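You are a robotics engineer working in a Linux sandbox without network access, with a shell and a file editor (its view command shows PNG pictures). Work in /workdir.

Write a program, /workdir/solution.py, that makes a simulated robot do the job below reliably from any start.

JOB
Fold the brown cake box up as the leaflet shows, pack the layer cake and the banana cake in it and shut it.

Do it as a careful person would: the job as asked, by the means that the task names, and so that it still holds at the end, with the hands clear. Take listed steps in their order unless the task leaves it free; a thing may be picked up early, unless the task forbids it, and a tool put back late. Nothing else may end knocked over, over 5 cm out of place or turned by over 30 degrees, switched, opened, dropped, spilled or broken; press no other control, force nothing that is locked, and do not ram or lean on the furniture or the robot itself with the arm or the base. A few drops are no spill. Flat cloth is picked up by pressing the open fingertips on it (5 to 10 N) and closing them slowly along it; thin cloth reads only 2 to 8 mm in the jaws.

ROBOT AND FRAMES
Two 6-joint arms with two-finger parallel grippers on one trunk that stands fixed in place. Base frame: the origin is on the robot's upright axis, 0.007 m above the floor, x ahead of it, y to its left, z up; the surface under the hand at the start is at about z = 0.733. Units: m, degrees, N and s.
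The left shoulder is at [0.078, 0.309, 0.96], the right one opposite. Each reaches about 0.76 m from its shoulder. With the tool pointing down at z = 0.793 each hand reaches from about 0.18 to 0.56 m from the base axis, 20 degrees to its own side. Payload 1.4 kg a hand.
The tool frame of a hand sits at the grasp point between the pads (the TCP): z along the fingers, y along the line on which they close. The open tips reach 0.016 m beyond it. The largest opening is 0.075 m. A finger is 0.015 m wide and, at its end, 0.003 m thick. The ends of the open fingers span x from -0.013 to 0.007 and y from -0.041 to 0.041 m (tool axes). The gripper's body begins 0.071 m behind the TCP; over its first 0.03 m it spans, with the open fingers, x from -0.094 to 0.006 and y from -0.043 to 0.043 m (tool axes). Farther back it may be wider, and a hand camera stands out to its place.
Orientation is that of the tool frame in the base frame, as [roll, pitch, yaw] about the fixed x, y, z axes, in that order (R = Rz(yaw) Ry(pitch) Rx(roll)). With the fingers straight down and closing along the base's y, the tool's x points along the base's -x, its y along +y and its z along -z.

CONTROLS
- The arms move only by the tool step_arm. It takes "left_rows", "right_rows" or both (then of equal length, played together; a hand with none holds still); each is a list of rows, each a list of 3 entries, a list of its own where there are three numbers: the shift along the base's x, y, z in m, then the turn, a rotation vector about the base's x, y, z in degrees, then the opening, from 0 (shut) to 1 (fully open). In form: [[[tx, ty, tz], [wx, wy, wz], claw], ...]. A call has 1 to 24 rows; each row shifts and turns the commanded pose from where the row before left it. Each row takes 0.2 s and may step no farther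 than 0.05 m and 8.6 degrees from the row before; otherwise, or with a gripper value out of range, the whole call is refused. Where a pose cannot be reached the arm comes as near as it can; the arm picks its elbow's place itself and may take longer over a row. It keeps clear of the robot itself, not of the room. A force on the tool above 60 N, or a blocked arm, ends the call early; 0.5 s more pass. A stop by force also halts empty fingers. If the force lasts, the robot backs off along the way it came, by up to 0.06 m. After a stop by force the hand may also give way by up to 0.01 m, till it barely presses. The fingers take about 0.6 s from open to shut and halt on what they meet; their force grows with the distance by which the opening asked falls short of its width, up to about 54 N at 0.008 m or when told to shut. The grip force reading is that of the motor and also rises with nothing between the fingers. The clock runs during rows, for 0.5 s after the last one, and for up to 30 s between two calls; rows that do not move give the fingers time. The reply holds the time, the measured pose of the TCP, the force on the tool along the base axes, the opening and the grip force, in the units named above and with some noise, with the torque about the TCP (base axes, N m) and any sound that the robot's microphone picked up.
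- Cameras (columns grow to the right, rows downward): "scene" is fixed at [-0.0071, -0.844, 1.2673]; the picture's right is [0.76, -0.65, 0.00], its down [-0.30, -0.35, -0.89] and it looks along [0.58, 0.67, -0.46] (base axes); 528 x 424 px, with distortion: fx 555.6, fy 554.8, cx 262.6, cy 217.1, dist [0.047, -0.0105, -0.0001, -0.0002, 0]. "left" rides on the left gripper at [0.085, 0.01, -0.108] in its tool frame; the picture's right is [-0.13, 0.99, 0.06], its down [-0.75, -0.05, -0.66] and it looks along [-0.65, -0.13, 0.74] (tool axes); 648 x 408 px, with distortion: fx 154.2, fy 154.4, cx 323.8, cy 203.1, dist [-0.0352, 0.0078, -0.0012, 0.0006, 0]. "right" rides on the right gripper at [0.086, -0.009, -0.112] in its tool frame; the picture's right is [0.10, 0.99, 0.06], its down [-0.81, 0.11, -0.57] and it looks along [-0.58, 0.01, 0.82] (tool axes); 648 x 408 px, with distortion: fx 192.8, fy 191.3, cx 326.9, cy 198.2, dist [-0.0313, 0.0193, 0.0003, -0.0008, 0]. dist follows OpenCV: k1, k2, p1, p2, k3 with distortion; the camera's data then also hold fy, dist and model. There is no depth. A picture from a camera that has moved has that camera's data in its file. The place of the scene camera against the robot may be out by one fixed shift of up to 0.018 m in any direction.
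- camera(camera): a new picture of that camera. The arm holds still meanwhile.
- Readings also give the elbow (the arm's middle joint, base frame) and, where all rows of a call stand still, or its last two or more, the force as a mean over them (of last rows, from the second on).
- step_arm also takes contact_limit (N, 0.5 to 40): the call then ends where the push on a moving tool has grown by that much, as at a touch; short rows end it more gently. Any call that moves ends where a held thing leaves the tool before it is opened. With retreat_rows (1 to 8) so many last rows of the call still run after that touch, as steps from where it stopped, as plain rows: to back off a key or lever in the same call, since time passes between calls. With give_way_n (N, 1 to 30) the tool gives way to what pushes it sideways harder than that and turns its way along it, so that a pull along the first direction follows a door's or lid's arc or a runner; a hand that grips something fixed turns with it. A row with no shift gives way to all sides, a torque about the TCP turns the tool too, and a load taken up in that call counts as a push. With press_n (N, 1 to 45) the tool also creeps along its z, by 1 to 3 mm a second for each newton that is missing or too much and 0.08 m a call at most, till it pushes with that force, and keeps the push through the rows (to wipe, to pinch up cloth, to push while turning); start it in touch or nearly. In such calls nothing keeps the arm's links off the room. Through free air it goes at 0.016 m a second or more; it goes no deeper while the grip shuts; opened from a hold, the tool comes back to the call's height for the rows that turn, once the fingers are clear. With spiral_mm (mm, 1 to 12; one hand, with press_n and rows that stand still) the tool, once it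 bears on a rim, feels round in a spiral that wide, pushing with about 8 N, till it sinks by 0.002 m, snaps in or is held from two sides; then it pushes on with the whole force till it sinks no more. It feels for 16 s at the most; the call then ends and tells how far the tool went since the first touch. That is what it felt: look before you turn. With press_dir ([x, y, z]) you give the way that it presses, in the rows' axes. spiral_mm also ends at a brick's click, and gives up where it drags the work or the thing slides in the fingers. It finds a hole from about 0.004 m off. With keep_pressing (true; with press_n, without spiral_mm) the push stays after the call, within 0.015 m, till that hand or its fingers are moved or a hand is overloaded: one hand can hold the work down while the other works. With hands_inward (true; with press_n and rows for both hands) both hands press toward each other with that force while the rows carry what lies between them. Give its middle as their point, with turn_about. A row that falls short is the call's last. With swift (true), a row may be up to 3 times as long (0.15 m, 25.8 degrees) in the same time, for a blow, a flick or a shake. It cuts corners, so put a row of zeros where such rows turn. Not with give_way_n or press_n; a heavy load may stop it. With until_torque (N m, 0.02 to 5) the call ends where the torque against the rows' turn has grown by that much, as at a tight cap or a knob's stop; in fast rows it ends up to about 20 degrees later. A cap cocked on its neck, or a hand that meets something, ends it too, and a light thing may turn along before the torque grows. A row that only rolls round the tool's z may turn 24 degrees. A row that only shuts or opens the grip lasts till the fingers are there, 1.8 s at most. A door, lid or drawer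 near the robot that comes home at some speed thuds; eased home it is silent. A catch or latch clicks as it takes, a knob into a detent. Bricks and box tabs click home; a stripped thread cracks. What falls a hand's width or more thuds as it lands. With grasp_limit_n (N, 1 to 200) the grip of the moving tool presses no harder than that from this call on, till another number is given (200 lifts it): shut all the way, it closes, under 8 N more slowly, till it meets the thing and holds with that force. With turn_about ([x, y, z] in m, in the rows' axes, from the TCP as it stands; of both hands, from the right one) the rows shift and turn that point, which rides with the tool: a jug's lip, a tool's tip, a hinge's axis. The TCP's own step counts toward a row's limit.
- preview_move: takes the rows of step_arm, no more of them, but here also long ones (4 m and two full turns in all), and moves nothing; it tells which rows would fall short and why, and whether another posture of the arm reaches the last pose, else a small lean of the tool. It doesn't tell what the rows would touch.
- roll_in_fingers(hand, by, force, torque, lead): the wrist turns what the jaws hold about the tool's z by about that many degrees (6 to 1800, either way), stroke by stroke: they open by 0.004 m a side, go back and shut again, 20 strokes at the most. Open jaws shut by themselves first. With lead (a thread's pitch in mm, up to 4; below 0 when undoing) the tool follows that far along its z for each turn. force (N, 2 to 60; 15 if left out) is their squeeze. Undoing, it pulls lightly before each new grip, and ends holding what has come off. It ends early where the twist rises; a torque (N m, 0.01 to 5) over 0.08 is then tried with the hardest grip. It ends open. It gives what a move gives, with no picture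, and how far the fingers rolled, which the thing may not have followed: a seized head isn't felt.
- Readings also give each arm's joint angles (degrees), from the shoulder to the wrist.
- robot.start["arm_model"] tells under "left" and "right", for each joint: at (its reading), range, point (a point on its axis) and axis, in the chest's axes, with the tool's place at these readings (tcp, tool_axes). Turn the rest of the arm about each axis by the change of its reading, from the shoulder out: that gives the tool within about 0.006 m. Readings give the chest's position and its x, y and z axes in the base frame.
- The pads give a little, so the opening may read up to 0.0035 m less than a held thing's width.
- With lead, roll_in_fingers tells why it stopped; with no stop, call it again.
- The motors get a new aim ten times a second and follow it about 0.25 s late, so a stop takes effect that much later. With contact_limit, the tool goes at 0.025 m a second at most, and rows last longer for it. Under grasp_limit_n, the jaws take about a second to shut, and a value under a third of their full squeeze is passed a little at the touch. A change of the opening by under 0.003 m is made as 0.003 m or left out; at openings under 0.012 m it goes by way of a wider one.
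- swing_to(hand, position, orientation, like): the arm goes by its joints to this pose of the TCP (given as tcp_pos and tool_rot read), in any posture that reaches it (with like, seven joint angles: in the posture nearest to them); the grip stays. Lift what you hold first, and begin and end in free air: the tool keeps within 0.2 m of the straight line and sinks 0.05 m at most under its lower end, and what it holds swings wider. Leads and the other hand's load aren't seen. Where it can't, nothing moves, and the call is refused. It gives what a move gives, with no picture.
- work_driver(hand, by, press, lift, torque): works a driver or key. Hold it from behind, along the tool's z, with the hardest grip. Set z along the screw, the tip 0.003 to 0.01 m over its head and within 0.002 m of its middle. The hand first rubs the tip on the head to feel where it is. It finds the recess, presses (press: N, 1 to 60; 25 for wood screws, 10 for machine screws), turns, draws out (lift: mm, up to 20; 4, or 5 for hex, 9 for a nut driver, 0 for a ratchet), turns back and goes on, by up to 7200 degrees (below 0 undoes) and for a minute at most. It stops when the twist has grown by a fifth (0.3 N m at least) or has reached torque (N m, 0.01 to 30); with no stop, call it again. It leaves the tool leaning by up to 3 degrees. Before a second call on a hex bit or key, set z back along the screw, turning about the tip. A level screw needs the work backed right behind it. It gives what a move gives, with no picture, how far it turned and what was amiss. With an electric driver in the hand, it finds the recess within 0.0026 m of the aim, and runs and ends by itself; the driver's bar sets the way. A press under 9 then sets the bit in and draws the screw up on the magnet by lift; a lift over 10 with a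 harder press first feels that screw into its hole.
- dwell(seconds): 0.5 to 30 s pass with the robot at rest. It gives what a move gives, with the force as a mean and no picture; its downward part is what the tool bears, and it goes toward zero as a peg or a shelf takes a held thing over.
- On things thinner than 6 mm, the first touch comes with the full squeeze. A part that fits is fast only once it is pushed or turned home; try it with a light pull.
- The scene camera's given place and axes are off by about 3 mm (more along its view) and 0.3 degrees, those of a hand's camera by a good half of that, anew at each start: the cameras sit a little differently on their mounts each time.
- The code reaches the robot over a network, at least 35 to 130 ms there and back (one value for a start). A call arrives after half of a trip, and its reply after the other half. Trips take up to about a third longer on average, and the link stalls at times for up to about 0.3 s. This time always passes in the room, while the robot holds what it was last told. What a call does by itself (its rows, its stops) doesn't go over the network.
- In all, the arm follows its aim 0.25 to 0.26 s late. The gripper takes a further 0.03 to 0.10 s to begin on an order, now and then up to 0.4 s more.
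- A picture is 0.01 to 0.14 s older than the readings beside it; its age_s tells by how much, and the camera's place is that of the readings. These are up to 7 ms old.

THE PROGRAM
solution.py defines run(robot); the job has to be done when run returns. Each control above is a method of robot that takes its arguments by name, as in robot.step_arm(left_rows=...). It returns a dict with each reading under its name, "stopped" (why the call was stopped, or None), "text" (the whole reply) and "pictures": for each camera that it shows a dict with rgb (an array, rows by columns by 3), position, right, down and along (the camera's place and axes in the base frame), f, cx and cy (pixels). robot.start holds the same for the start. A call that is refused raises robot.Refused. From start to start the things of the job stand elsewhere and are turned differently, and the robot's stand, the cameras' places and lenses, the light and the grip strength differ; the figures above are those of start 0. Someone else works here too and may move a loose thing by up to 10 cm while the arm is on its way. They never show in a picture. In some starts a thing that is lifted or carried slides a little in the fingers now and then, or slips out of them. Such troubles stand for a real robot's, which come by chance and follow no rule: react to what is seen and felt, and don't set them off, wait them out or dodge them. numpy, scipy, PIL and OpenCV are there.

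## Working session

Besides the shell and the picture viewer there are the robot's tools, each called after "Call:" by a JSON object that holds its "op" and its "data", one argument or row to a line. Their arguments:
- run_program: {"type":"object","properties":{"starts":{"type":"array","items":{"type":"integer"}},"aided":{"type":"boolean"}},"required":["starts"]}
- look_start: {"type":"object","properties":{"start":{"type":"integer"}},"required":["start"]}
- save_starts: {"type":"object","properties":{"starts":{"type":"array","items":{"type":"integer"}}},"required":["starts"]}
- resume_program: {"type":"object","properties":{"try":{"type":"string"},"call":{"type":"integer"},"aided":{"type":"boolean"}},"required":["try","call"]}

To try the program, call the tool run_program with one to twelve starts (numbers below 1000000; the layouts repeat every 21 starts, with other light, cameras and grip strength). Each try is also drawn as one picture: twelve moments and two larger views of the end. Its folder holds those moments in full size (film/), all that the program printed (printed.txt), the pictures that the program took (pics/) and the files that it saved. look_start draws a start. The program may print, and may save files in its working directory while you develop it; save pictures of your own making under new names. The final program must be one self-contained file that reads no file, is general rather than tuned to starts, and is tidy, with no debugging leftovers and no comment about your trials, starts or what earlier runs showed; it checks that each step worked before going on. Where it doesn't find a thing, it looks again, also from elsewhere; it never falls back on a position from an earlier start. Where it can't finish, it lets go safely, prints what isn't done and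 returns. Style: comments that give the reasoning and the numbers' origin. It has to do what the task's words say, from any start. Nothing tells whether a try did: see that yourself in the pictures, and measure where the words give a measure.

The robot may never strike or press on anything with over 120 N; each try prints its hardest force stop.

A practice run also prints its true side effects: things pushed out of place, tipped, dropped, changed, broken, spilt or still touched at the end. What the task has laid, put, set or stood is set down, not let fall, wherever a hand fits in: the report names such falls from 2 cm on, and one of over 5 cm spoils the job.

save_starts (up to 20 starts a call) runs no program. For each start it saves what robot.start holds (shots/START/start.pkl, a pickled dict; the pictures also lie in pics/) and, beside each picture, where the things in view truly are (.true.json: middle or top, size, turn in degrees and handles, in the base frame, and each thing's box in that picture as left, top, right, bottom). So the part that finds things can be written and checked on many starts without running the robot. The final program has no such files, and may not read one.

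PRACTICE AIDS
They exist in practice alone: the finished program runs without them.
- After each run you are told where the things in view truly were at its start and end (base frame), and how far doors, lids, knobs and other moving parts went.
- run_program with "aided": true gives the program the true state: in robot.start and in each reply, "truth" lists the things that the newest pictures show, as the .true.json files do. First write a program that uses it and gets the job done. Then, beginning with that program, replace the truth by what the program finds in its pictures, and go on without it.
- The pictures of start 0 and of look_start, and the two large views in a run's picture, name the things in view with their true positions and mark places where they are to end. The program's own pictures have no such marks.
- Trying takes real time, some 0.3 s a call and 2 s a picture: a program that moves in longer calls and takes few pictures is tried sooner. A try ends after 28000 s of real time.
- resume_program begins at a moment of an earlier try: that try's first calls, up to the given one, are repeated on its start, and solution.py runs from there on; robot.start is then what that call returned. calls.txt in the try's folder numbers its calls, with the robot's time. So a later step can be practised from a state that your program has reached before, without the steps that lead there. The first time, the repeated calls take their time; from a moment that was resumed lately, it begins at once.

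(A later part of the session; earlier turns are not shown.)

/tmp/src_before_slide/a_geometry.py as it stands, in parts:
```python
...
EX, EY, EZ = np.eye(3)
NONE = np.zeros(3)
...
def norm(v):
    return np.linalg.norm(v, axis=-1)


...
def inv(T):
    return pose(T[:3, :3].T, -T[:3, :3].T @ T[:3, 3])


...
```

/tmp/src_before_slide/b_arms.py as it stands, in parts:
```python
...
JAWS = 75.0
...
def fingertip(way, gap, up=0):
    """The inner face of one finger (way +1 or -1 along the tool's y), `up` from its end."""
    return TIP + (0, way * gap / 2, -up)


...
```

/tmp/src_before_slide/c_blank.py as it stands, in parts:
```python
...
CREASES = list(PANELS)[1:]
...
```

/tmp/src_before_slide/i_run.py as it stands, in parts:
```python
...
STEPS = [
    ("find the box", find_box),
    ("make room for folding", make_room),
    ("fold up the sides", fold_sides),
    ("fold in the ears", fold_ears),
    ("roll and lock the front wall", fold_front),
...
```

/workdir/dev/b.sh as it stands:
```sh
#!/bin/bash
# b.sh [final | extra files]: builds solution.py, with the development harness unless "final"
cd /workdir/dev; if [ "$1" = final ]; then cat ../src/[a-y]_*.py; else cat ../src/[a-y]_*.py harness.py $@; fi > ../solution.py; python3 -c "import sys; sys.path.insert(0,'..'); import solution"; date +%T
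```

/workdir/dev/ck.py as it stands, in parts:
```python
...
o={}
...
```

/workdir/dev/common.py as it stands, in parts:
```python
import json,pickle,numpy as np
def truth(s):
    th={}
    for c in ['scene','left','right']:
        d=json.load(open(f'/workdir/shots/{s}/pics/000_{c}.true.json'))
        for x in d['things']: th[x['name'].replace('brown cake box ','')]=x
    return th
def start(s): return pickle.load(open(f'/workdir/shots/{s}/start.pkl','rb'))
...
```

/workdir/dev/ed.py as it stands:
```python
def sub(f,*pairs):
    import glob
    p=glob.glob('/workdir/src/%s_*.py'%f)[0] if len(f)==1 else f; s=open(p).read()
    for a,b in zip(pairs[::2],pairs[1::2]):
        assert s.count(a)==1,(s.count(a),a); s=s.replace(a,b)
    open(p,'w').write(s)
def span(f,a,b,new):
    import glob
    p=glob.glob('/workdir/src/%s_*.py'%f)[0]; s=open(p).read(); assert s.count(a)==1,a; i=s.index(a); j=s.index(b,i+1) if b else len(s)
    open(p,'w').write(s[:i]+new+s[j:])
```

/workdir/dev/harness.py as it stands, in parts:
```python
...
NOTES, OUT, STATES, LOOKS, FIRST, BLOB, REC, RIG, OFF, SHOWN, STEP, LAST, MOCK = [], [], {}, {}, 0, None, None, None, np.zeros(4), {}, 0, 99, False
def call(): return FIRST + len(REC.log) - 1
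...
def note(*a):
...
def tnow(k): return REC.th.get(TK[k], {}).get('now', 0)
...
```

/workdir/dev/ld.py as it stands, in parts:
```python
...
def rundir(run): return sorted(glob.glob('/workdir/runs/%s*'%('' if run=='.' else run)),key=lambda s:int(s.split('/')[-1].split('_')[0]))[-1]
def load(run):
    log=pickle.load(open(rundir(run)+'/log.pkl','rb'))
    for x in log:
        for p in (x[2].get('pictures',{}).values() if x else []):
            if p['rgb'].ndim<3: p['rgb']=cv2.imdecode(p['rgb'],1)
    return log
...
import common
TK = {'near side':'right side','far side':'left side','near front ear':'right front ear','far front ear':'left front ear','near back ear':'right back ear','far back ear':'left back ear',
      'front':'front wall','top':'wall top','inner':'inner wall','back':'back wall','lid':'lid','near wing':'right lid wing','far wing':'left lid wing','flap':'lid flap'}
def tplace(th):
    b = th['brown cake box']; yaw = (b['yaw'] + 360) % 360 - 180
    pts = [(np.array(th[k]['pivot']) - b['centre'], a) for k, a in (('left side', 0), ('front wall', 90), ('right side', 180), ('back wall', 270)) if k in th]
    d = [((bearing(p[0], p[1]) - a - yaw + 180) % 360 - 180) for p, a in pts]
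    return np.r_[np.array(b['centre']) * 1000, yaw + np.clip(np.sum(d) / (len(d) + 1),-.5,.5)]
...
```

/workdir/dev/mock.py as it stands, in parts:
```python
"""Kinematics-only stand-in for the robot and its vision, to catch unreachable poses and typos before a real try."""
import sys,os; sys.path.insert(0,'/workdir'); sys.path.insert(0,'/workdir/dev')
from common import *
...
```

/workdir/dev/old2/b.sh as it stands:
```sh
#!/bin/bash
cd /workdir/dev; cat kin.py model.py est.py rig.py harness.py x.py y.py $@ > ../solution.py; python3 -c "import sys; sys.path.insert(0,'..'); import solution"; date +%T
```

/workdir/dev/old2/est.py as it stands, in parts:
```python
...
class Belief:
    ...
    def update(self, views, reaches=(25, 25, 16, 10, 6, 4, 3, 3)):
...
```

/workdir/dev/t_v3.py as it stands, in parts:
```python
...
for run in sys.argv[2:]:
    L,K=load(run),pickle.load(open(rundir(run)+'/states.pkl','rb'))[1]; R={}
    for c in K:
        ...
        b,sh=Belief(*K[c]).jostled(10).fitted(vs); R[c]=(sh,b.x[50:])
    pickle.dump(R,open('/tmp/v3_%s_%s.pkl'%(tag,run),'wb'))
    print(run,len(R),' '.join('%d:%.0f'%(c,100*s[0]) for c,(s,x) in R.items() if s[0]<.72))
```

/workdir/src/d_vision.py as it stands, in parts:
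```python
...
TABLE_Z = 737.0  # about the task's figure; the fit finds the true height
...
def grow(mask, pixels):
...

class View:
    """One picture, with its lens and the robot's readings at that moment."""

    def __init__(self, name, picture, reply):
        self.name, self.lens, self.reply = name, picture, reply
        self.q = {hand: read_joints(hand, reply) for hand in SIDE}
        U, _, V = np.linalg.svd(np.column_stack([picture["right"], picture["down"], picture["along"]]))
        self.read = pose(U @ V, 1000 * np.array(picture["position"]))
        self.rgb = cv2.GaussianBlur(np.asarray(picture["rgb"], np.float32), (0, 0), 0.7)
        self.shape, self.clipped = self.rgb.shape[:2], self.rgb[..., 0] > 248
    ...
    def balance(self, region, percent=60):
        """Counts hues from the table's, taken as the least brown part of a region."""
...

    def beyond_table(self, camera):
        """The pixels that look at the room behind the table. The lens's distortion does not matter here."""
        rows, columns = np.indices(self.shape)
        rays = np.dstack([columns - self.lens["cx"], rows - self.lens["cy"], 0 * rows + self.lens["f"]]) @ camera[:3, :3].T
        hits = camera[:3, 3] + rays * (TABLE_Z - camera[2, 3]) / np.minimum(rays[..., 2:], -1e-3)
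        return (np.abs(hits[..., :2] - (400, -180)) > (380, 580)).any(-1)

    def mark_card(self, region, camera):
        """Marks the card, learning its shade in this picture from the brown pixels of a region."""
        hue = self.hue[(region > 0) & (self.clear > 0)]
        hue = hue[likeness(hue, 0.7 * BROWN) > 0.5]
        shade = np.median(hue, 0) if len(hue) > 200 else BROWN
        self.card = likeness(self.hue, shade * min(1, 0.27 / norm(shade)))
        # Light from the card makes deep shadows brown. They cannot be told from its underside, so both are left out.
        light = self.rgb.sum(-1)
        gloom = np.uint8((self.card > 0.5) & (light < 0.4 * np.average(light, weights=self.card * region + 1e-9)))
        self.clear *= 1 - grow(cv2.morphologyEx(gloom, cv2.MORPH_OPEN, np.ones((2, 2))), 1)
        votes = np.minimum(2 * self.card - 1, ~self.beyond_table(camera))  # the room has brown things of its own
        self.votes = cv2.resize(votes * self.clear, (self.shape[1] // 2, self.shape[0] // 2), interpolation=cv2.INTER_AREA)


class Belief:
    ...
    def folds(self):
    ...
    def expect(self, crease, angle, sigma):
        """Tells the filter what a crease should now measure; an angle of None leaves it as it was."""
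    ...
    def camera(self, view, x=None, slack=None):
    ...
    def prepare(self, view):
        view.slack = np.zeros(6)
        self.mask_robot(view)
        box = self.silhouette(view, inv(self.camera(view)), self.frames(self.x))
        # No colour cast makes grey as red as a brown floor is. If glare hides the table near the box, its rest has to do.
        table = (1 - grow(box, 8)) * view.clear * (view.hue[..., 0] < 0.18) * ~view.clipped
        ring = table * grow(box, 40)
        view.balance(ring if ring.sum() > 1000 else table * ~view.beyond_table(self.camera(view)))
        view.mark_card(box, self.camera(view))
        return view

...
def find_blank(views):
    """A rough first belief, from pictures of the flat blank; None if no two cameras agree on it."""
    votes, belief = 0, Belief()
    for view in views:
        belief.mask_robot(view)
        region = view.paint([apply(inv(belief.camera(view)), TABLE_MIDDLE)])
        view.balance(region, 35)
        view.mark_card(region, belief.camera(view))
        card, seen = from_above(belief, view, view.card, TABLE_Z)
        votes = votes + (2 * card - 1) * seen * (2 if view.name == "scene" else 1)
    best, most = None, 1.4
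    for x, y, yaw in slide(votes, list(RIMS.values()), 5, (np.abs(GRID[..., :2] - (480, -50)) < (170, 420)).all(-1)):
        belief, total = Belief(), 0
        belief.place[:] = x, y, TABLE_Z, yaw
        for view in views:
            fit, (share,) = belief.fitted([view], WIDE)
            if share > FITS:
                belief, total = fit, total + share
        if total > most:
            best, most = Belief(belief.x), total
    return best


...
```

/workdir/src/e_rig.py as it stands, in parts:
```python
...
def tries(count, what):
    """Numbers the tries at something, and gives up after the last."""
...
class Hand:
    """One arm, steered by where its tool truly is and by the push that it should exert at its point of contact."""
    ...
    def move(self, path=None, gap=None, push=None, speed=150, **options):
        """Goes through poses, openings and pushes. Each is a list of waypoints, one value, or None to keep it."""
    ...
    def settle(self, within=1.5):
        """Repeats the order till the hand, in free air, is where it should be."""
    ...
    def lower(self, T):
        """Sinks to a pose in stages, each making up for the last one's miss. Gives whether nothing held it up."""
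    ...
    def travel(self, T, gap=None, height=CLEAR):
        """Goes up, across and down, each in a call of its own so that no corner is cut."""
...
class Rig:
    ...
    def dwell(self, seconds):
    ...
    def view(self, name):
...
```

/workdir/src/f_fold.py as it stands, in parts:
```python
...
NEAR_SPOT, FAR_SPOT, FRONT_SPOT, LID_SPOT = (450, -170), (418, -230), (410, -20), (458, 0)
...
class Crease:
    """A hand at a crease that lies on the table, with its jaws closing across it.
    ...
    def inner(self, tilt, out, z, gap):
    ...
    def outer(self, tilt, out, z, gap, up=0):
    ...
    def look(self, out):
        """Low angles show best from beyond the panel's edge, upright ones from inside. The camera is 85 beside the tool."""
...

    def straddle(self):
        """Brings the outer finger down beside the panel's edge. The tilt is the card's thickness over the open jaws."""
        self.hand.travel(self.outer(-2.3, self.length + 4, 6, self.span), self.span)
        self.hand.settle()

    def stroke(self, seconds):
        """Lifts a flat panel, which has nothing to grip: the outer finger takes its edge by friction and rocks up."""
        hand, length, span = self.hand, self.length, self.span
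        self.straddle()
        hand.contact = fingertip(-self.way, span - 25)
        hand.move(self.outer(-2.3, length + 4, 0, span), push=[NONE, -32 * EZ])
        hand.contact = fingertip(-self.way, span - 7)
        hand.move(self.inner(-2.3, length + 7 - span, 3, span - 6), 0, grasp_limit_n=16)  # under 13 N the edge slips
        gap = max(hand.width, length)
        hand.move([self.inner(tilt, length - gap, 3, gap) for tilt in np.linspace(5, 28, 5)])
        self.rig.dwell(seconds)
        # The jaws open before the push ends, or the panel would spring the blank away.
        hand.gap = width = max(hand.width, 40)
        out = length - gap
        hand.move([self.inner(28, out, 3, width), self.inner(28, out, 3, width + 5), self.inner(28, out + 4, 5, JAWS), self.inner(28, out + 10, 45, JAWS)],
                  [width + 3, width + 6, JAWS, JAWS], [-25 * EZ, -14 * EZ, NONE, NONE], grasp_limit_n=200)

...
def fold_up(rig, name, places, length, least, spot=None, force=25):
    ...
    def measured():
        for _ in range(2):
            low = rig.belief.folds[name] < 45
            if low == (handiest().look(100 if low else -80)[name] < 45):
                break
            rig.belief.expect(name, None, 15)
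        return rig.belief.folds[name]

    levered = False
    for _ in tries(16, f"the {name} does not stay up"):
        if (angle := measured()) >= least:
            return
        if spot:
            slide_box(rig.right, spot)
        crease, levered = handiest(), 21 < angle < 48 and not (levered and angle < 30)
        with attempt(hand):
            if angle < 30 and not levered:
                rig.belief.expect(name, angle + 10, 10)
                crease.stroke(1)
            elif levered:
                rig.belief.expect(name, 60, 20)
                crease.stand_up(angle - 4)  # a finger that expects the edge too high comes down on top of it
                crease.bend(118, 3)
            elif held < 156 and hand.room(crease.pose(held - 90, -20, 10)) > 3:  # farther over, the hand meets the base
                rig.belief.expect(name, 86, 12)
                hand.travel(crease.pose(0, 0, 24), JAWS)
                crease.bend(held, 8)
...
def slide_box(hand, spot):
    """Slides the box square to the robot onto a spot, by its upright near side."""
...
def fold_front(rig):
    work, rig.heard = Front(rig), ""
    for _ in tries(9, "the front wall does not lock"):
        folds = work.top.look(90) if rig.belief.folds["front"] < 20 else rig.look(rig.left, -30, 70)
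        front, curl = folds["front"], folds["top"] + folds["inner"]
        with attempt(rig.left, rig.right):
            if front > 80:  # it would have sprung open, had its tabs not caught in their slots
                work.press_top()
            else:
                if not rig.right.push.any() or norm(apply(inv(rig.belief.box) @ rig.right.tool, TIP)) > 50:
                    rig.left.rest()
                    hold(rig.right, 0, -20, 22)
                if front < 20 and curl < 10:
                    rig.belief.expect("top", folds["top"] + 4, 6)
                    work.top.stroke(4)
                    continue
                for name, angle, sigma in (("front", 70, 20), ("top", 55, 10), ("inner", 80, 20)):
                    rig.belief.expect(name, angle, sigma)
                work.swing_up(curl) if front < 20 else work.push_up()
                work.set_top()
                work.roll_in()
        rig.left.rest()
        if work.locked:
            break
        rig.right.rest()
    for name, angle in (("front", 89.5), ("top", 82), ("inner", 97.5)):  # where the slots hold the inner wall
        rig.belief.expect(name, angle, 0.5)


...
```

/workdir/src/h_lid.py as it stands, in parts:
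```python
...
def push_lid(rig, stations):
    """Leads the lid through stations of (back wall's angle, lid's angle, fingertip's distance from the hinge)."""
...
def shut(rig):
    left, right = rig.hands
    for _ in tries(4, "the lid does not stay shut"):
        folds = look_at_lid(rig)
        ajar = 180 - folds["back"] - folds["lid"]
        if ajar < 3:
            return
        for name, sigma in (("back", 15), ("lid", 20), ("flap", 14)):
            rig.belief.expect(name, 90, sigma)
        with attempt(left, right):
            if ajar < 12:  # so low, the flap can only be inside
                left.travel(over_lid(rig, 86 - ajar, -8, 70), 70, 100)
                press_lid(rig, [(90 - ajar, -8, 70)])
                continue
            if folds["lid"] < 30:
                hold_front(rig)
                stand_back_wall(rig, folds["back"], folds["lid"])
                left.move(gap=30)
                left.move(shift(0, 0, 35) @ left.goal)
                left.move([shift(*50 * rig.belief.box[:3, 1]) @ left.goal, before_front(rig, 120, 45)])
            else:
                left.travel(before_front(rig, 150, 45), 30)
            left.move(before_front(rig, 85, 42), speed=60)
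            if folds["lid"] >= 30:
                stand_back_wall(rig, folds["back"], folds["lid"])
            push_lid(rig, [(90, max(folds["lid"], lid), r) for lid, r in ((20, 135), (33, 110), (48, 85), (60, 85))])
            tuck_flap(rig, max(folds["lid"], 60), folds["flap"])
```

View /tmp/a.png

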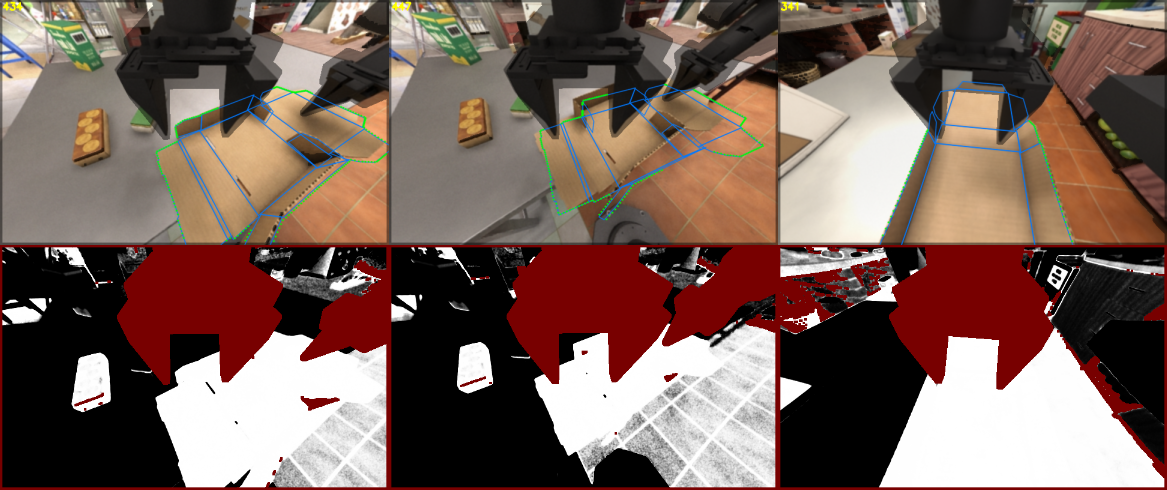

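```bash
cd /workdir/dev && cp ../src/d_vision.py /tmp/d_vision_a.py && cat > t_v4.py <<'EOF'
"""t_v4.py TAG...: errors of the refits"""
from ld import *
import os
tags=sys.argv[1:]; runs=sorted(f.split('_',2)[2][:-4] for f in glob.glob('/tmp/v3_%s_*.pkl'%tags[-1])); E={t:[] for t in tags}
for run in runs:
    f='/tmp/v4_%s.pkl'%run
    if not os.path.exists(f):
        L=pickle.load(open(rundir(run)+'/log.pkl','rb')); S,K=pickle.load(open(rundir(run)+'/states.pkl','rb')); off=pickle.loads(S[max(S)])['off']; th={}; T={}
        for i,x in enumerate(L):
            th.update({y['name'].replace('brown cake box ',''):y for y in x[2].get('truth',[])})
            if i in K: T[i]=(np.r_[tplace(th)+off,[th.get(TK[k],{}).get('now',0) for k in CREASES]],np.sqrt(np.diag(K[i][1]))[50:])
        pickle.dump(T,open(f,'wb'))
    T=pickle.load(open(f,'rb'))
    for t in tags:
        for c,(sh,x) in pickle.load(open('/tmp/v3_%s_%s.pkl'%(t,run),'rb')).items():
            e=x-T[c][0]; ang=[abs(e[4+i]) for i,k in enumerate(CREASES) if k in('near side','near wing') and T[c][1][4+i]>2.5]
            E[t].append((sh[0],sh[1],norm(e[:2]),max(ang) if ang else np.nan,int(run.split('t')[-1]),c))
for t in tags:
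    e=np.array(E[t]); print(t,len(e),'share %.3f %.3f <.7: %d'%(e[:,0].mean(),e[:,1].mean(),(e[:,0]<.7).sum()),'place %.2f >7: %d'%(e[:,2].mean(),(e[:,2]>7).sum()),'near angle %.2f >6: %d'%(np.nanmean(e[:,3]),(e[:,3]>6).sum()),' '.join('%d:%d=%.0f'%(r[4],r[5],r[3]) for r in e if r[3]>6))
EOF
cat > /tmp/e3.py <<'EOF'
import sys; sys.path.insert(0,'/workdir/dev')
from ed import *
span('d','    def beyond_table','    def mark_card','''    def ground(self, camera):
        """Where each pixel's ray comes down to the table's height. The lens's distortion does not matter here."""
        rows, columns = np.indices(self.shape)
        rays = np.dstack([columns - self.lens["cx"], rows - self.lens["cy"], 0 * rows + self.lens["f"]]) @ camera[:3, :3].T
        return camera[:2, 3] + rays[..., :2] * (TABLE_Z - camera[2, 3]) / np.minimum(rays[..., 2:], -1e-3)

''')
sub('d','def mark_card(self, region, camera)','def mark_card(self, region, ground)',
'''        # Light from the card makes deep''','''        # The blank may overhang the table's near edge (x from 250 to 390), and a brown floor is told by its own shade.
        floor = self.hue[(ground[..., 0] < 250) & ~far_off(ground) & (self.card * self.clear > 0.5) & (grow(region, 15) == 0)]
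        if len(floor) > 500 and norm(apart := np.median(floor, 0) - shade) > 0.1:
            self.card *= np.clip(2.5 - 4 * (self.hue - shade) @ apart / (apart @ apart), ground[..., 0] > 390, 1)
        # Light from the card makes deep''',
'~self.beyond_table(camera))','~far_off(ground))',
'''        ring = table * grow(box, 40)
        view.balance(ring if ring.sum() > 1000 else table * ~view.beyond_table(self.camera(view)))
        view.mark_card(box, self.camera(view))
''','''        ring, ground = table * grow(box, 40), view.ground(self.camera(view))
        view.balance(ring if ring.sum() > 1000 else table * ~far_off(ground))
        view.mark_card(box, ground)
''',
'view.mark_card(region, belief.camera(view))','view.mark_card(region, view.ground(belief.camera(view)))',
'''class View:
''','''def far_off(ground):
    """Which of these places (x, y) lie in the room beyond the table."""
    return (np.abs(ground - (400, -180)) > (380, 580)).any(-1)


class View:
''')
EOF
python3 /tmp/e3.py; RS="084_start44 084_start49 084_start50 084_start53 084_start58 084_start59 077_start14 077_start23"; echo $RS | xargs -P2 -n4 ./py t_v3.py flo; ./py t_v4.py old new flo
```

```text
084_start44 51 
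084_start49 56 
084_start50 58 
084_start53 22 
084_start58 49 
084_start59 53 
077_start14 49 
077_start23 47 
old 385 share 0.892 0.863 <.7: 20 place 3.17 >7: 28 near angle 2.91 >6: 8 44:642=7 44:655=8 49:161=12 50:628=30 50:640=29 50:687=13 50:690=8 53:174=6
new 385 share 0.928 0.867 <.7: 5 place 2.72 >7: 20 near angle 2.53 >6: 7 44:642=7 44:655=8 49:161=12 50:628=29 50:640=12 50:690=8 53:174=6
flo 385 share 0.943 0.884 <.7: 0 place 2.52 >7: 13 near angle 2.43 >6: 5 49:161=12 50:628=29 50:640=12 50:690=8 53:174=6
```

```bash
cd /workdir/dev && A="084_start50:628 084_start50:640 084_start53:204"; ./py t_v1.py $A >/dev/null; cp /tmp/a.png /tmp/b.png; ./py ov.py $A; cat > comb.py <<'EOF'
import cv2,numpy as np
a=cv2.imread('/tmp/a.png');b=cv2.imread('/tmp/b.png')
a=np.hstack([a[:408,:648],a[:408,648:],a[408:,:648]]); s=(1560,327); cv2.imwrite('/tmp/a.png',np.vstack([cv2.resize(a,s,interpolation=cv2.INTER_AREA),cv2.resize(b,s)]))
EOF
python3 comb.py; grep -h '<61[0-9]\|<628\|<640\|<655\|<690' ../runs/084_start50/notes.txt | sed 's/LEFT //g' | cut -c1-300
```

```text
628 [88. 91.] [456.2  -1.3 737.6  -0.3] 89 82 97 0 0 0 88 90 90 -12 91 90 90 103
640 [93. 85.] [456.2  -1.9 737.6  -0.7] 89 82 97 0 0 0 88 90 90 16 91 90 90 103
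204 [96. 84.] [ 420.6 -229.3  748.    -0.2] 0 0 0 0 0 0 60 0 7 0 0 0 0 0
[612] <602 96,60 1,5,-1> <612 95,92 3,2,-1> box448,6,734,1
[615] <615 97,91 1,0,-1> 
[628] stroke: nw=17 <628 89,90 0,-1,-1 nw~-12> 
[640] stroke: nw=28 <640 93,87 2,-1,-1 nw~-1> 
[658] stroke: nw=56 <652 97,77 -1,-1,0> <655 FAIL 0,77,0,3,76,0,74 -1,-1,0> <658 89,70 -1,0,0> 
[690] (nw=166) press_over: nw=99 <687 FAIL 4,81,0,8,83,0,83 0,-1,0 nw~88> <690 90,73 -1,-1,0 nw~91> 
```

View /tmp/a.png

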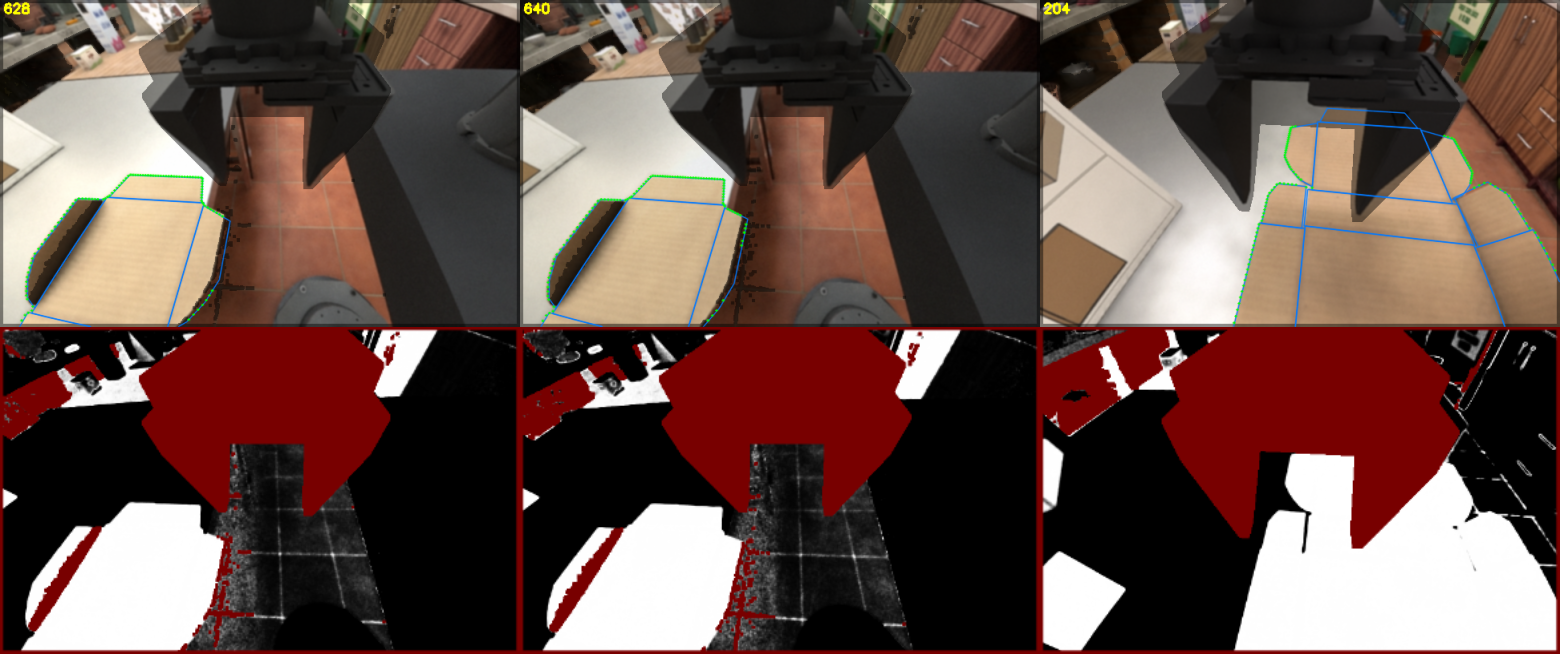

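```bash
cd /workdir/dev && cat ck.py; cat > /tmp/e4.py <<'EOF'
import sys; sys.path.insert(0,'/workdir/dev')
from ed import *
span('f','    def straddle','        gap = max(hand.width, length)','''    def straddle(self, leeway=0):
        """Brings the outer finger down beside the panel's edge. The tilt is the card's thickness over the open jaws;
        with more leeway, the finger goes farther out and lower. Gives that tilt and how far out it is."""
        tilt, out = -2.3 - leeway, self.length + 4 + 3.5 * leeway
        self.hand.travel(self.outer(tilt, out, 6, self.span), self.span)
        self.hand.settle()
        return tilt, out

    def stroke(self, seconds, leeway):
        """Lifts a flat panel, which has nothing to grip: the outer finger takes its edge by friction and rocks up."""
        hand, length, span = self.hand, self.length, self.span
        tilt, out = self.straddle(leeway)
        hand.contact = fingertip(-self.way, span - 25)
        hand.move(self.outer(tilt, out, 0, span), push=[NONE, -32 * EZ])
        hand.contact = fingertip(-self.way, span - 7)
        hand.move(self.inner(tilt, out + 3 - span, 3, span + length - out - 2), 0, grasp_limit_n=16)  # under 13 N the edge slips
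''')
sub('f','''    levered = False
    for _ in tries(16, f"the {name} does not stay up"):
        if (angle := measured()) >= least:
            return
''','''    levered, angle, misses = False, -90, 0
    for _ in tries(16, f"the {name} does not stay up"):
        before, angle = angle, measured()
        if angle >= least:
            return
        misses += angle < before + 3
''','crease.stroke(1)','crease.stroke(1, misses % 3)',
'''    for _ in tries(9, "the front wall does not lock"):''','''    for i in tries(12, "the front wall does not lock"):''',
'work.top.stroke(4)','work.top.stroke(4, i // 2 % 3)')
sub('h','''((20, 135), (33, 110), (48, 85), (60, 85))])
''','''((20, 135), (33, 110), (48, 85), (58, 85), (66, 85))])
            rig.dwell(6)  # bent too far and eased back, the lid no longer pushes the box away once the left hand is gone
            push_lid(rig, [(90, max(folds["lid"], lid), 85) for lid in (66, 61)])
''')
EOF
python3 /tmp/e4.py; ./py ck.py 2 084_start53:204; cat > x.py <<'EOF'
_mv = Hand.move
def _move(self, path=None, gap=None, push=None, speed=150, **o):
    if o.get('grasp_limit_n') == 16: self.rig.view(self.name); OUT.append('PIC%d' % call())
    _mv(self, path, gap, push, speed, **o)
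    if o.get('grasp_limit_n') == 16: self.rig.view(self.name); OUT.append('w%.0f %.0fN' % (self.width, self.squeeze))
Hand.move = _move
EOF
./b.sh ckpt.py x.py
```

```text
"""ck.py LAST RUN:CALL ...: writes ckpt.py with the program's last saved states up to these calls."""
import sys,glob,pickle,base64,zlib
o={}
for a in sys.argv[2:]:
    run,c=a.split(':'); d=sorted(glob.glob('/workdir/runs/%s*'%run))[0]; S=pickle.load(open(d+'/states.pkl','rb'))[0]; c=max(k for k in S if k<=int(c)); print(d,c,'step',pickle.loads(S[c])['step'])
    o[pickle.load(open(d+'/log.pkl','rb'))[c][2]['time_s']]=c,base64.b64encode(zlib.compress(S[c]))
open('/workdir/dev/ckpt.py','w').write('LAST = %s\nBLOB = %r\n'%(sys.argv[1],o))
/workdir/runs/084_start53 201 step 2
09:20:55Traceback (most recent call last):
  File "/workdir/dev/ck.py", line 6, in <module>
    o[pickle.load(open(d+'/log.pkl','rb'))[c][2]['time_s']]=c,base64.b64encode(zlib.compress(S[c]))
      ~~~~~~~~~~~~~~~~~~~~~~~~~~~~~~~~~~~~~~~~~~^^^^^^^^^^
KeyError: 'time_s'
```

```bash
cd /workdir/dev && ./py ck.py 2 084_start53:200 && ./b.sh ckpt.py x.py
```

```text
/workdir/runs/084_start53 197 step 2
09:25:11
```

Call:
{"op": "resume_program", "data": {
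  "try": "084_start53",
  "call": 197,
  "aided": true
}}

```text
start 53: the program ran to its end; ended at 663 s after 308 calls; force stops 0; side effects: none; picture: runs/085_start53/film.png
truly, at the start (base frame, m): brown cake box middle [0.489, -0.079, 0.749], turned -177.0 degrees; layer cake middle [0.625, 0.158, 0.763], turned 174.0 degrees; brown cake box inside top [0.489, -0.081, 0.751], turned -177.0 degrees; banana cake middle [0.646, 0.283, 0.763], turned -102.0 degrees; brown cake box inner wall middle [0.48, 0.088, 0.749], turned to -0.0 degrees (shut 90.0, open 0.0); brown cake box right front ear middle [0.366, 0.022, 0.749], turned to -0.0 degrees (shut 90.0, open 0.0); brown cake box right lid wing middle [0.394, -0.299, 0.749], turned to 0.0 degrees (shut 90.0, open 0.0); brown cake box wall top middle [0.482, 0.059, 0.749], turned to -0.0 degrees (shut 90.0, open 0.0); brown cake box front wall middle [0.483, 0.029, 0.749], turned to -0.0 degrees (shut 90.0, open 0.0); brown cake box lid flap middle [0.506, -0.388, 0.749], turned to 0.0 degrees (shut 90.0, open 0.0); brown cake box lid middle [0.501, -0.29, 0.749], turned to 0.0 degrees (shut 90.0, open 0.0); brown cake box right back ear middle [0.377, -0.193, 0.749], turned to 0.0 degrees (shut 90.0, open 0.0); brown cake box right side middle [0.371, -0.085, 0.749], turned to 0.0 degrees (shut 90.0, open 0.0); brown cake box left front ear middle [0.601, 0.035, 0.749], turned to -0.0 degrees (shut 90.0, open 0.0); brown cake box back wall middle [0.495, -0.187, 0.749], turned to -0.0 degrees (shut 90.0, open 0.0); brown cake box left lid wing middle [0.608, -0.287, 0.749], turned to 0.0 degrees (shut 90.0, open 0.0)
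truly, at the end (base frame, m): brown cake box middle [0.405, -0.231, 0.749], turned -179.0 degrees; layer cake middle [0.625, 0.158, 0.763], turned 174.0 degrees; brown cake box inside top [0.405, -0.233, 0.751], turned -179.0 degrees; banana cake middle [0.6, 0.273, 0.763], turned 177.0 degrees; brown cake box right back ear middle [0.302, -0.341, 0.772], turned to 0.0 degrees (shut 90.0, open 0.0); brown cake box right lid wing middle [0.301, -0.448, 0.749], turned to 0.0 degrees (shut 90.0, open 0.0); brown cake box lid middle [0.408, -0.443, 0.749], turned to -0.0 degrees (shut 90.0, open 0.0); brown cake box back wall middle [0.407, -0.34, 0.749], turned to 0.0 degrees (shut 90.0, open 0.0); brown cake box lid flap middle [0.41, -0.541, 0.749], turned to 0.0 degrees (shut 90.0, open 0.0); brown cake box right side middle [0.3, -0.233, 0.772], turned to 60.3 degrees (shut 90.0, open 0.0); brown cake box left lid wing middle [0.516, -0.444, 0.749], turned to 0.4 degrees (shut 90.0, open 0.0); brown cake box left back ear middle [0.525, -0.337, 0.749], turned to 0.3 degrees (shut 90.0, open 0.0); brown cake box right front ear middle [0.299, -0.126, 0.772], turned to -0.0 degrees (shut 90.0, open 0.0); brown cake box left side middle [0.523, -0.23, 0.749], turned to 0.0 degrees (shut 90.0, open 0.0); brown cake box front wall middle [0.403, -0.123, 0.749], turned to 0.0 degrees (shut 90.0, open 0.0); brown cake box wall top middle [0.403, -0.093, 0.749], turned to 0.0 degrees (shut 90.0, open 0.0)
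truly, parts that move: brown cake box inner wall turns from 90 (shut) to 0 (open) degrees: -0 at the start, -0 to -0 on the way, 0 at the end; brown cake box right front ear turns from 90 (shut) to 0 (open) degrees: -0 at the start, -0 to -0 on the way, -0 at the end; brown cake box right lid wing turns from 90 (shut) to 0 (open) degrees: 0 at the start, 0 to 0 on the way, 0 at the end; brown cake box wall top turns from 90 (shut) to 0 (open) degrees: -0 at the start, -0 to -0 on the way, 0 at the end; brown cake box front wall turns from 90 (shut) to 0 (open) degrees: -0 at the start, -0 to 0.1 on the way, 0 at the end; brown cake box lid flap turns from 90 (shut) to 0 (open) degrees: 0 at the start, 0 to 0 on the way, 0 at the end; brown cake box lid turns from 90 (shut) to 0 (open) degrees: 0 at the start, 0 to 0.1 on the way, -0 at the end; brown cake box right back ear turns from 90 (shut) to 0 (open) degrees: 0 at the start, 0 to 0 on the way, 0 at the end
Stopped, because the far side does not stay up. Not done: fold up the sides
```

```bash
cd /workdir/dev && sed 's/LEFT //g' ../runs/085_start53/notes.txt | cut -c1-150; P=$(grep -o 'PIC[0-9]*' ../runs/085_start53/notes.txt | head -3 | cut -c4-); A=""; for p in $P; do A="$A $p:150,150,500,340 $((p+2)):150,150,500,340"; done; ./py pic.py 085 $A
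```

```text
[202] <202 92,83 1,-1,0> box421,-224,749,0
[202] 
[205] <205 96,83 -6,-3,0> 
[222] PIC213 w67 10N stroke:  <222 95,81 -6,-3,-1 ffe~-3> 
[237] PIC228 w57 9N stroke: box413,-226,749,1 <237 93,84 -5,-5,-1> 
[267] PIC247 w62 5N stroke: box404,-228,749,2 <256 95,80 -6,-3,-1> <267 100,81 1,1,0> box423,-227,749,0
[286] PIC277 w48 4N stroke:  <286 93,82 -6,-3,-1> 
[302] PIC293 w68 9N stroke:  <302 96,81 -6,-4,-1> 
[315] PIC306 w55 9N stroke:  <315 94,81 -7,-3,0> 
[332] PIC323 w54 5N stroke: box411,-230,749,1 <332 95,86 -6,-4,-1 ffe~3> 
[348] PIC339 w67 10N stroke:  <348 95,83 -5,-3,-1 ffe~3> 
[374] PIC355 w58 2N stroke: box404,-232,749,2 <364 96,85 -5,-3,-1 ffe~3> <374 99,82 1,1,0> box421,-228,749,-1
[393] PIC384 w62 5N stroke:  <393 97,86 -6,-2,0 ffe~3> 
[409] PIC400 w67 9N stroke: box414,-229,749,0 <409 96,84 -5,-2,0 ffe~3> 
[436] PIC416 w58 7N stroke: box407,-231,749,1 <425 97,87 -5,-3,-1 fs~-4 ffe~4> <436 99,81 2,1,0> box420,-228,749,-1
[453] PIC444 w58 6N stroke:  <453 98,81 -5,-2,0> 
[469] PIC460 w68 10N stroke:  <469 98,81 -6,-2,0> 
[482] PIC473 w56 9N stroke: box411,-230,749,0 <482 96,85 -4,-3,0 ffe~3 fbe~3> 
[494] PIC489 w60 7N stroke:  FAILED the far side does not stay up 
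[505] {503 right hand out of reach, : row 22 (row 22: joint 4 at its end ; short by 0.005 m and 3.0 degrees)} END  cpu 9
```

View /tmp/a.png

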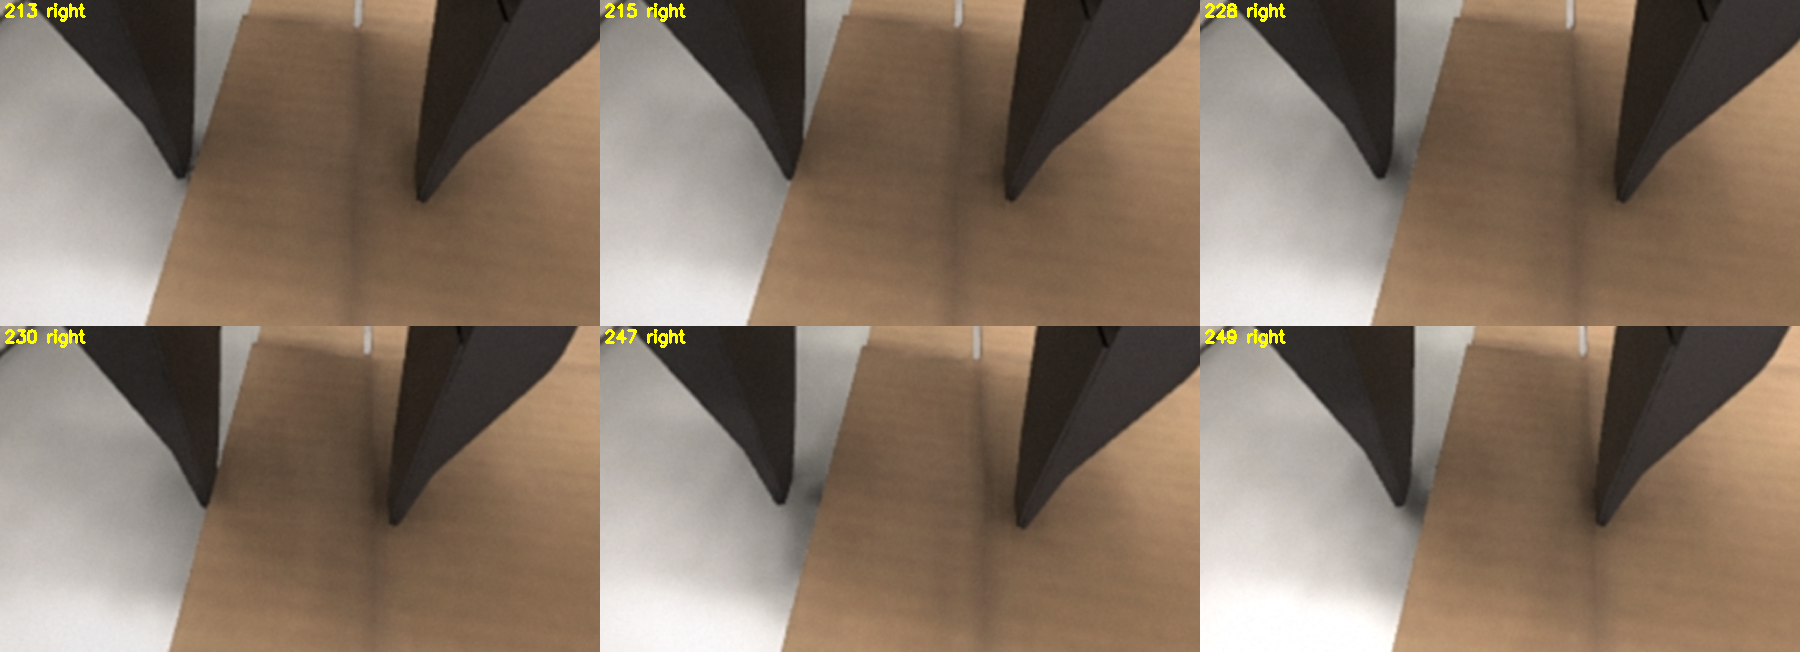

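```bash
cd /workdir/dev && cat > t_s1.py <<'EOF'
from ld import *
for run in sys.argv[1:]:
    L=pickle.load(open(rundir(run)+'/log.pkl','rb')); o=[]
    for i,x in enumerate(L):
        if x and x[1].get('grasp_limit_n')==16 and 'right_rows' in x[1]:
            nx=[y for y in L[i:i+5] if 'right_grip_width' in y[2]][:3]; pv=[y for y in L[i-3:i] if 'time_s' in y[2]][-1]
            o.append('%.1fs '%(x[2]['time_s']-pv[2]['time_s'])+'>'.join('%.0f/%.0f'%(y[2]['right_grip_width']*1e3,y[2]['right_grip_force']) for y in nx))
    print(run[-2:],' | '.join(o[:6]))
EOF
./py t_s1.py $(cd ../runs; ls -d 084_* 077_start6 083_* 085_*); sed -n '214,216p' ../runs/085_start53/calls.txt | cut -c1-300; python3 - <<'EOF'
import pickle
L=pickle.load(open('/workdir/runs/085_start53/log.pkl','rb'))
print(L[214][2]['text'][:200]); print([l for l in L[214][2]['text'].split('\n') if 'right' in l])
EOF
```

```text
t6 0.8s 70/14>63/5>49/11 | 1.3s 68/14>54/4>49/14 | 1.0s 66/14>48/4>48/14 | 1.3s 67/13>56/3>47/15
t6 1.3s 72/13>39/0>6/0 | 1.3s 67/14>49/0>17/0 | 1.2s 68/14>31/0>0/4 | 1.3s 68/13>57/6>49/13 | 1.5s 70/14>55/6>49/14 | 1.2s 69/13>60/6>47/15
42 1.4s 63/12>60/11>60/10 | 0.9s 63/2>56/9>48/12 | 1.3s 70/14>61/7>49/7 | 0.8s 69/9>61/5>49/14 | 1.3s 63/15>49/8>42/14 | 1.4s 61/15>49/9>40/16
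44 1.2s 69/16>66/13>66/13 | 0.9s 70/14>65/13>65/13 | 1.2s 71/11>67/12>67/12 | 0.8s 63/11>59/9>58/11 | 1.3s 61/13>52/11>52/11 | 0.9s 58/16>54/15>54/15
45 1.3s 66/15>63/12>63/12 | 1.3s 62/15>58/14>58/14 | 1.3s 71/14>67/16>67/16 | 1.3s 67/16>61/13>61/12 | 1.2s 64/13>59/13>59/13 | 1.3s 61/14>53/12>53/11
49 0.8s 69/13>65/14>65/13 | 1.2s 74/14>68/10>58/8 | 0.8s 71/14>60/8>50/9 | 1.2s 62/14>57/10>49/8 | 0.9s 60/15>52/9>42/8 | 1.3s 55/8>52/13>52/13
50 1.1s 65/17>61/12>61/11 | 1.3s 63/15>57/10>57/10 | 1.2s 70/12>64/10>41/0 | 0.9s 68/6>59/9>48/16 | 1.3s 64/13>58/9>46/9 | 0.8s 64/10>51/9>40/17
51 1.3s 71/14>63/8>52/9 | 1.3s 72/13>63/8>51/8 | 1.3s 69/13>62/9>50/7 | 1.3s 67/13>56/7>49/14 | 1.4s 64/14>58/10>47/8 | 1.4s 61/13>52/8>40/7
52 1.2s 67/16>63/12>63/12 | 0.9s 65/16>59/10>59/10 | 1.3s 70/12>65/11>65/10 | 1.1s 66/16>59/9>49/9 | 1.3s 63/11>58/10>58/11 | 1.3s 60/13>52/10>52/10
53 1.3s 63/10>49/9>49/17 | 0.9s 66/4>52/5>48/17 | 1.5s 58/7>2/60>2/20 | 1.4s 63/10>34/0>2/0 | 1.0s 67/6>37/0>7/0 | 1.3s 65/9>43/0>13/0
54 1.2s 66/15>60/5>49/16 | 1.2s 64/10>50/5>48/16 | 1.3s 69/12>41/0>11/0 | 1.3s 71/15>60/7>49/14 | 0.9s 66/9>56/6>48/13 | 1.2s 64/15>57/6>42/6
55 1.3s 67/15>63/15>63/14 | 1.2s 66/15>60/11>60/16 | 1.3s 71/16>66/12>66/12 | 1.2s 67/15>60/13>60/14 | 1.3s 65/14>60/15>60/15 | 1.4s 62/15>53/14>49/11
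58 0.8s 68/13>64/10>64/10 | 0.8s 66/1>59/10>59/9 | 1.2s 70/10>63/11>63/11 | 1.3s 67/14>60/10>60/10 | 1.3s 61/12>56/12>56/12 | 0.8s 66/13>56/11>56/11
59 1.3s 67/15>64/12>64/12 | 1.3s 66/16>60/10>60/10 | 1.2s 70/16>65/12>65/12 | 1.2s 66/14>59/12>59/11 | 1.3s 64/14>59/11>59/10 | 1.5s 60/16>51/11>51/11
53 1.0s 67/10>27/0>0/0 | 1.8s 57/9>37/0>4/0 | 0.9s 62/5>29/0>0/46 | 2.4s 48/4>19/0>0/6 | 1.3s 68/9>47/0>16/0 | 1.7s 55/9>32/0>0/8
214 289.1 s step_arm
215 289.1 s camera
216 291.8 s step_arm
time_s: 289.1
left_tcp_pos: [0.318, 0.3394, 0.9166]
left_tool_rot: [179.6, 0.1, 149.2]
left_wrist_force: [1.1, -0.5, -0.8]
left_wrist_torque: [-0.01, 0.0, 0.0]
left_grip_width: 0.0752
left_grip_force:
['right_tcp_pos: [0.5269, -0.2321, 0.7652]', 'right_tool_rot: [-172.4, 3.1, 88.0]', 'right_wrist_force: [-5.9, 0.8, 30.6]', 'right_wrist_torque: [0.11, 0.77, -0.02]', 'right_grip_width: 0.0672', 'right_grip_force: 9.5', 'right_joint angles: [3.7, 63.8, 0.0, 56.4, 67.7, 92.2, 96.1]', 'right_elbow: [0.3161, -0.2831, 1.0768]', "right joints allow a turn about the tool's z of: [20.0, -60.0]"]
```

```bash
cd /workdir/dev && cat > x.py <<'EOF'
def trial(rig):
    hand = rig.right
    for tilt0, inw, down, lim in ((-2.3, 0, 32, 16), (-2.3, 4, 32, 16), (-2.3, 8, 32, 16), (-1, 0, 32, 16), (-1, 6, 32, 16), (-3.6, 6, 32, 16), (0.3, 6, 32, 16), (-2.3, 0, 32, 9), (-2.3, 8, 32, 12)):
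        slide_box(hand, FAR_SPOT)
        c = Crease(hand, 'far side', 0, 53.4); rig.belief.expect('far side', 0, 3); c.look(100)
        length, span = c.length, c.span; inward = -(rig.belief.box @ c.frame)[:3, 0]; x0 = tplace(REC.th)[0]
        def st():
            T = inv(rig.belief.box @ c.frame) @ hand.tool
            return 'w%.0f/%.0f t%.1f a%.1f d%.0f;' % (hand.width, hand.squeeze, np.degrees(np.arcsin(T[0, 2])), tnow('far side'), tplace(REC.th)[0] - x0)
        OUT.clear()
        hand.travel(c.outer(tilt0, length + 4, 6, span), span); hand.settle()
        hand.contact = fingertip(-c.way, span - 25)
        hand.move(c.outer(tilt0, length + 4, 0, span), push=[NONE, -down * EZ]); OUT.append(st())
        hand.contact = fingertip(-c.way, span - 7)
        hand.move(c.inner(tilt0, length + 7 - span, 3, span - 6), 0, inw * inward - down * EZ, grasp_limit_n=lim); OUT.append(st())
        gap = max(hand.width, length)
        for tilt in (2, 7):
            hand.move(c.inner(tilt, length - gap, 3, gap)); OUT.append(st())
        hand.move(c.inner(0, length - gap, 3, gap), JAWS, -15 * EZ, grasp_limit_n=200)
        hand.move(c.inner(0, length - gap, 30, JAWS), JAWS, NONE)
        note((tilt0, inw, down, lim))
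STEPS[2] = ('trial', trial)
EOF
./b.sh ckpt.py x.py
```

```text
09:42:00
```

Call:
{"op": "resume_program", "data": {
  "try": "084_start53",
  "call": 197,
  "aided": true
}}

```text
start 53: the program ran to its end; ended at 434 s after 131 calls; force stops 0; side effects: none; picture: runs/086_start53/film.png
truly, at the start (base frame, m): brown cake box middle [0.489, -0.079, 0.749], turned -177.0 degrees; layer cake middle [0.625, 0.158, 0.763], turned 174.0 degrees; brown cake box inside top [0.489, -0.081, 0.751], turned -177.0 degrees; banana cake middle [0.646, 0.283, 0.763], turned -102.0 degrees; brown cake box inner wall middle [0.48, 0.088, 0.749], turned to -0.0 degrees (shut 90.0, open 0.0); brown cake box right front ear middle [0.366, 0.022, 0.749], turned to -0.0 degrees (shut 90.0, open 0.0); brown cake box right lid wing middle [0.394, -0.299, 0.749], turned to 0.0 degrees (shut 90.0, open 0.0); brown cake box wall top middle [0.482, 0.059, 0.749], turned to -0.0 degrees (shut 90.0, open 0.0); brown cake box front wall middle [0.483, 0.029, 0.749], turned to -0.0 degrees (shut 90.0, open 0.0); brown cake box lid flap middle [0.506, -0.388, 0.749], turned to 0.0 degrees (shut 90.0, open 0.0); brown cake box lid middle [0.501, -0.29, 0.749], turned to 0.0 degrees (shut 90.0, open 0.0); brown cake box right back ear middle [0.377, -0.193, 0.749], turned to 0.0 degrees (shut 90.0, open 0.0); brown cake box right side middle [0.371, -0.085, 0.749], turned to 0.0 degrees (shut 90.0, open 0.0); brown cake box left front ear middle [0.601, 0.035, 0.749], turned to -0.0 degrees (shut 90.0, open 0.0); brown cake box back wall middle [0.495, -0.187, 0.749], turned to -0.0 degrees (shut 90.0, open 0.0); brown cake box left lid wing middle [0.608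, -0.287, 0.749], turned to 0.0 degrees (shut 90.0, open 0.0)
truly, at the end (base frame, m): brown cake box middle [0.421, -0.224, 0.749], turned 180.0 degrees; layer cake middle [0.625, 0.158, 0.763], turned 174.0 degrees; brown cake box inside top [0.421, -0.226, 0.751], turned 180.0 degrees; banana cake middle [0.6, 0.273, 0.763], turned 177.0 degrees; brown cake box right lid wing middle [0.313, -0.439, 0.749], turned to 0.0 degrees (shut 90.0, open 0.0); brown cake box right back ear middle [0.316, -0.332, 0.772], turned to 0.0 degrees (shut 90.0, open 0.0); brown cake box lid middle [0.421, -0.436, 0.749], turned to -0.0 degrees (shut 90.0, open 0.0); brown cake box back wall middle [0.421, -0.333, 0.749], turned to 0.0 degrees (shut 90.0, open 0.0); brown cake box lid flap middle [0.42, -0.534, 0.749], turned to 0.0 degrees (shut 90.0, open 0.0); brown cake box right side middle [0.316, -0.224, 0.772], turned to 60.4 degrees (shut 90.0, open 0.0); brown cake box left lid wing middle [0.528, -0.439, 0.749], turned to 0.2 degrees (shut 90.0, open 0.0); brown cake box left back ear middle [0.539, -0.332, 0.75], turned to 0.4 degrees (shut 90.0, open 0.0); brown cake box right front ear middle [0.316, -0.117, 0.772], turned to 0.0 degrees (shut 90.0, open 0.0); brown cake box left side middle [0.539, -0.224, 0.75], turned to 0.5 degrees (shut 90.0, open 0.0); brown cake box front wall middle [0.421, -0.116, 0.749], turned to 0.0 degrees (shut 90.0, open 0.0); brown cake box wall top middle [0.421, -0.086, 0.749], turned to 0.0 degrees (shut 90.0, open 0.0)
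truly, parts that move: brown cake box inner wall turns from 90 (shut) to 0 (open) degrees: -0 at the start, -0 to -0 on the way, 0 at the end; brown cake box right front ear turns from 90 (shut) to 0 (open) degrees: -0 at the start, -0 to -0 on the way, 0 at the end; brown cake box right lid wing turns from 90 (shut) to 0 (open) degrees: 0 at the start, 0 to 0 on the way, 0 at the end; brown cake box wall top turns from 90 (shut) to 0 (open) degrees: -0 at the start, -0 to -0 on the way, 0 at the end; brown cake box front wall turns from 90 (shut) to 0 (open) degrees: -0 at the start, -0 to -0 on the way, 0 at the end; brown cake box lid flap turns from 90 (shut) to 0 (open) degrees: 0 at the start, 0 to 0 on the way, 0 at the end; brown cake box lid turns from 90 (shut) to 0 (open) degrees: 0 at the start, 0 to 0 on the way, -0 at the end; brown cake box right back ear turns from 90 (shut) to 0 (open) degrees: 0 at the start, 0 to 0 on the way, 0 at the end
The box is folded, packed and shut.
```

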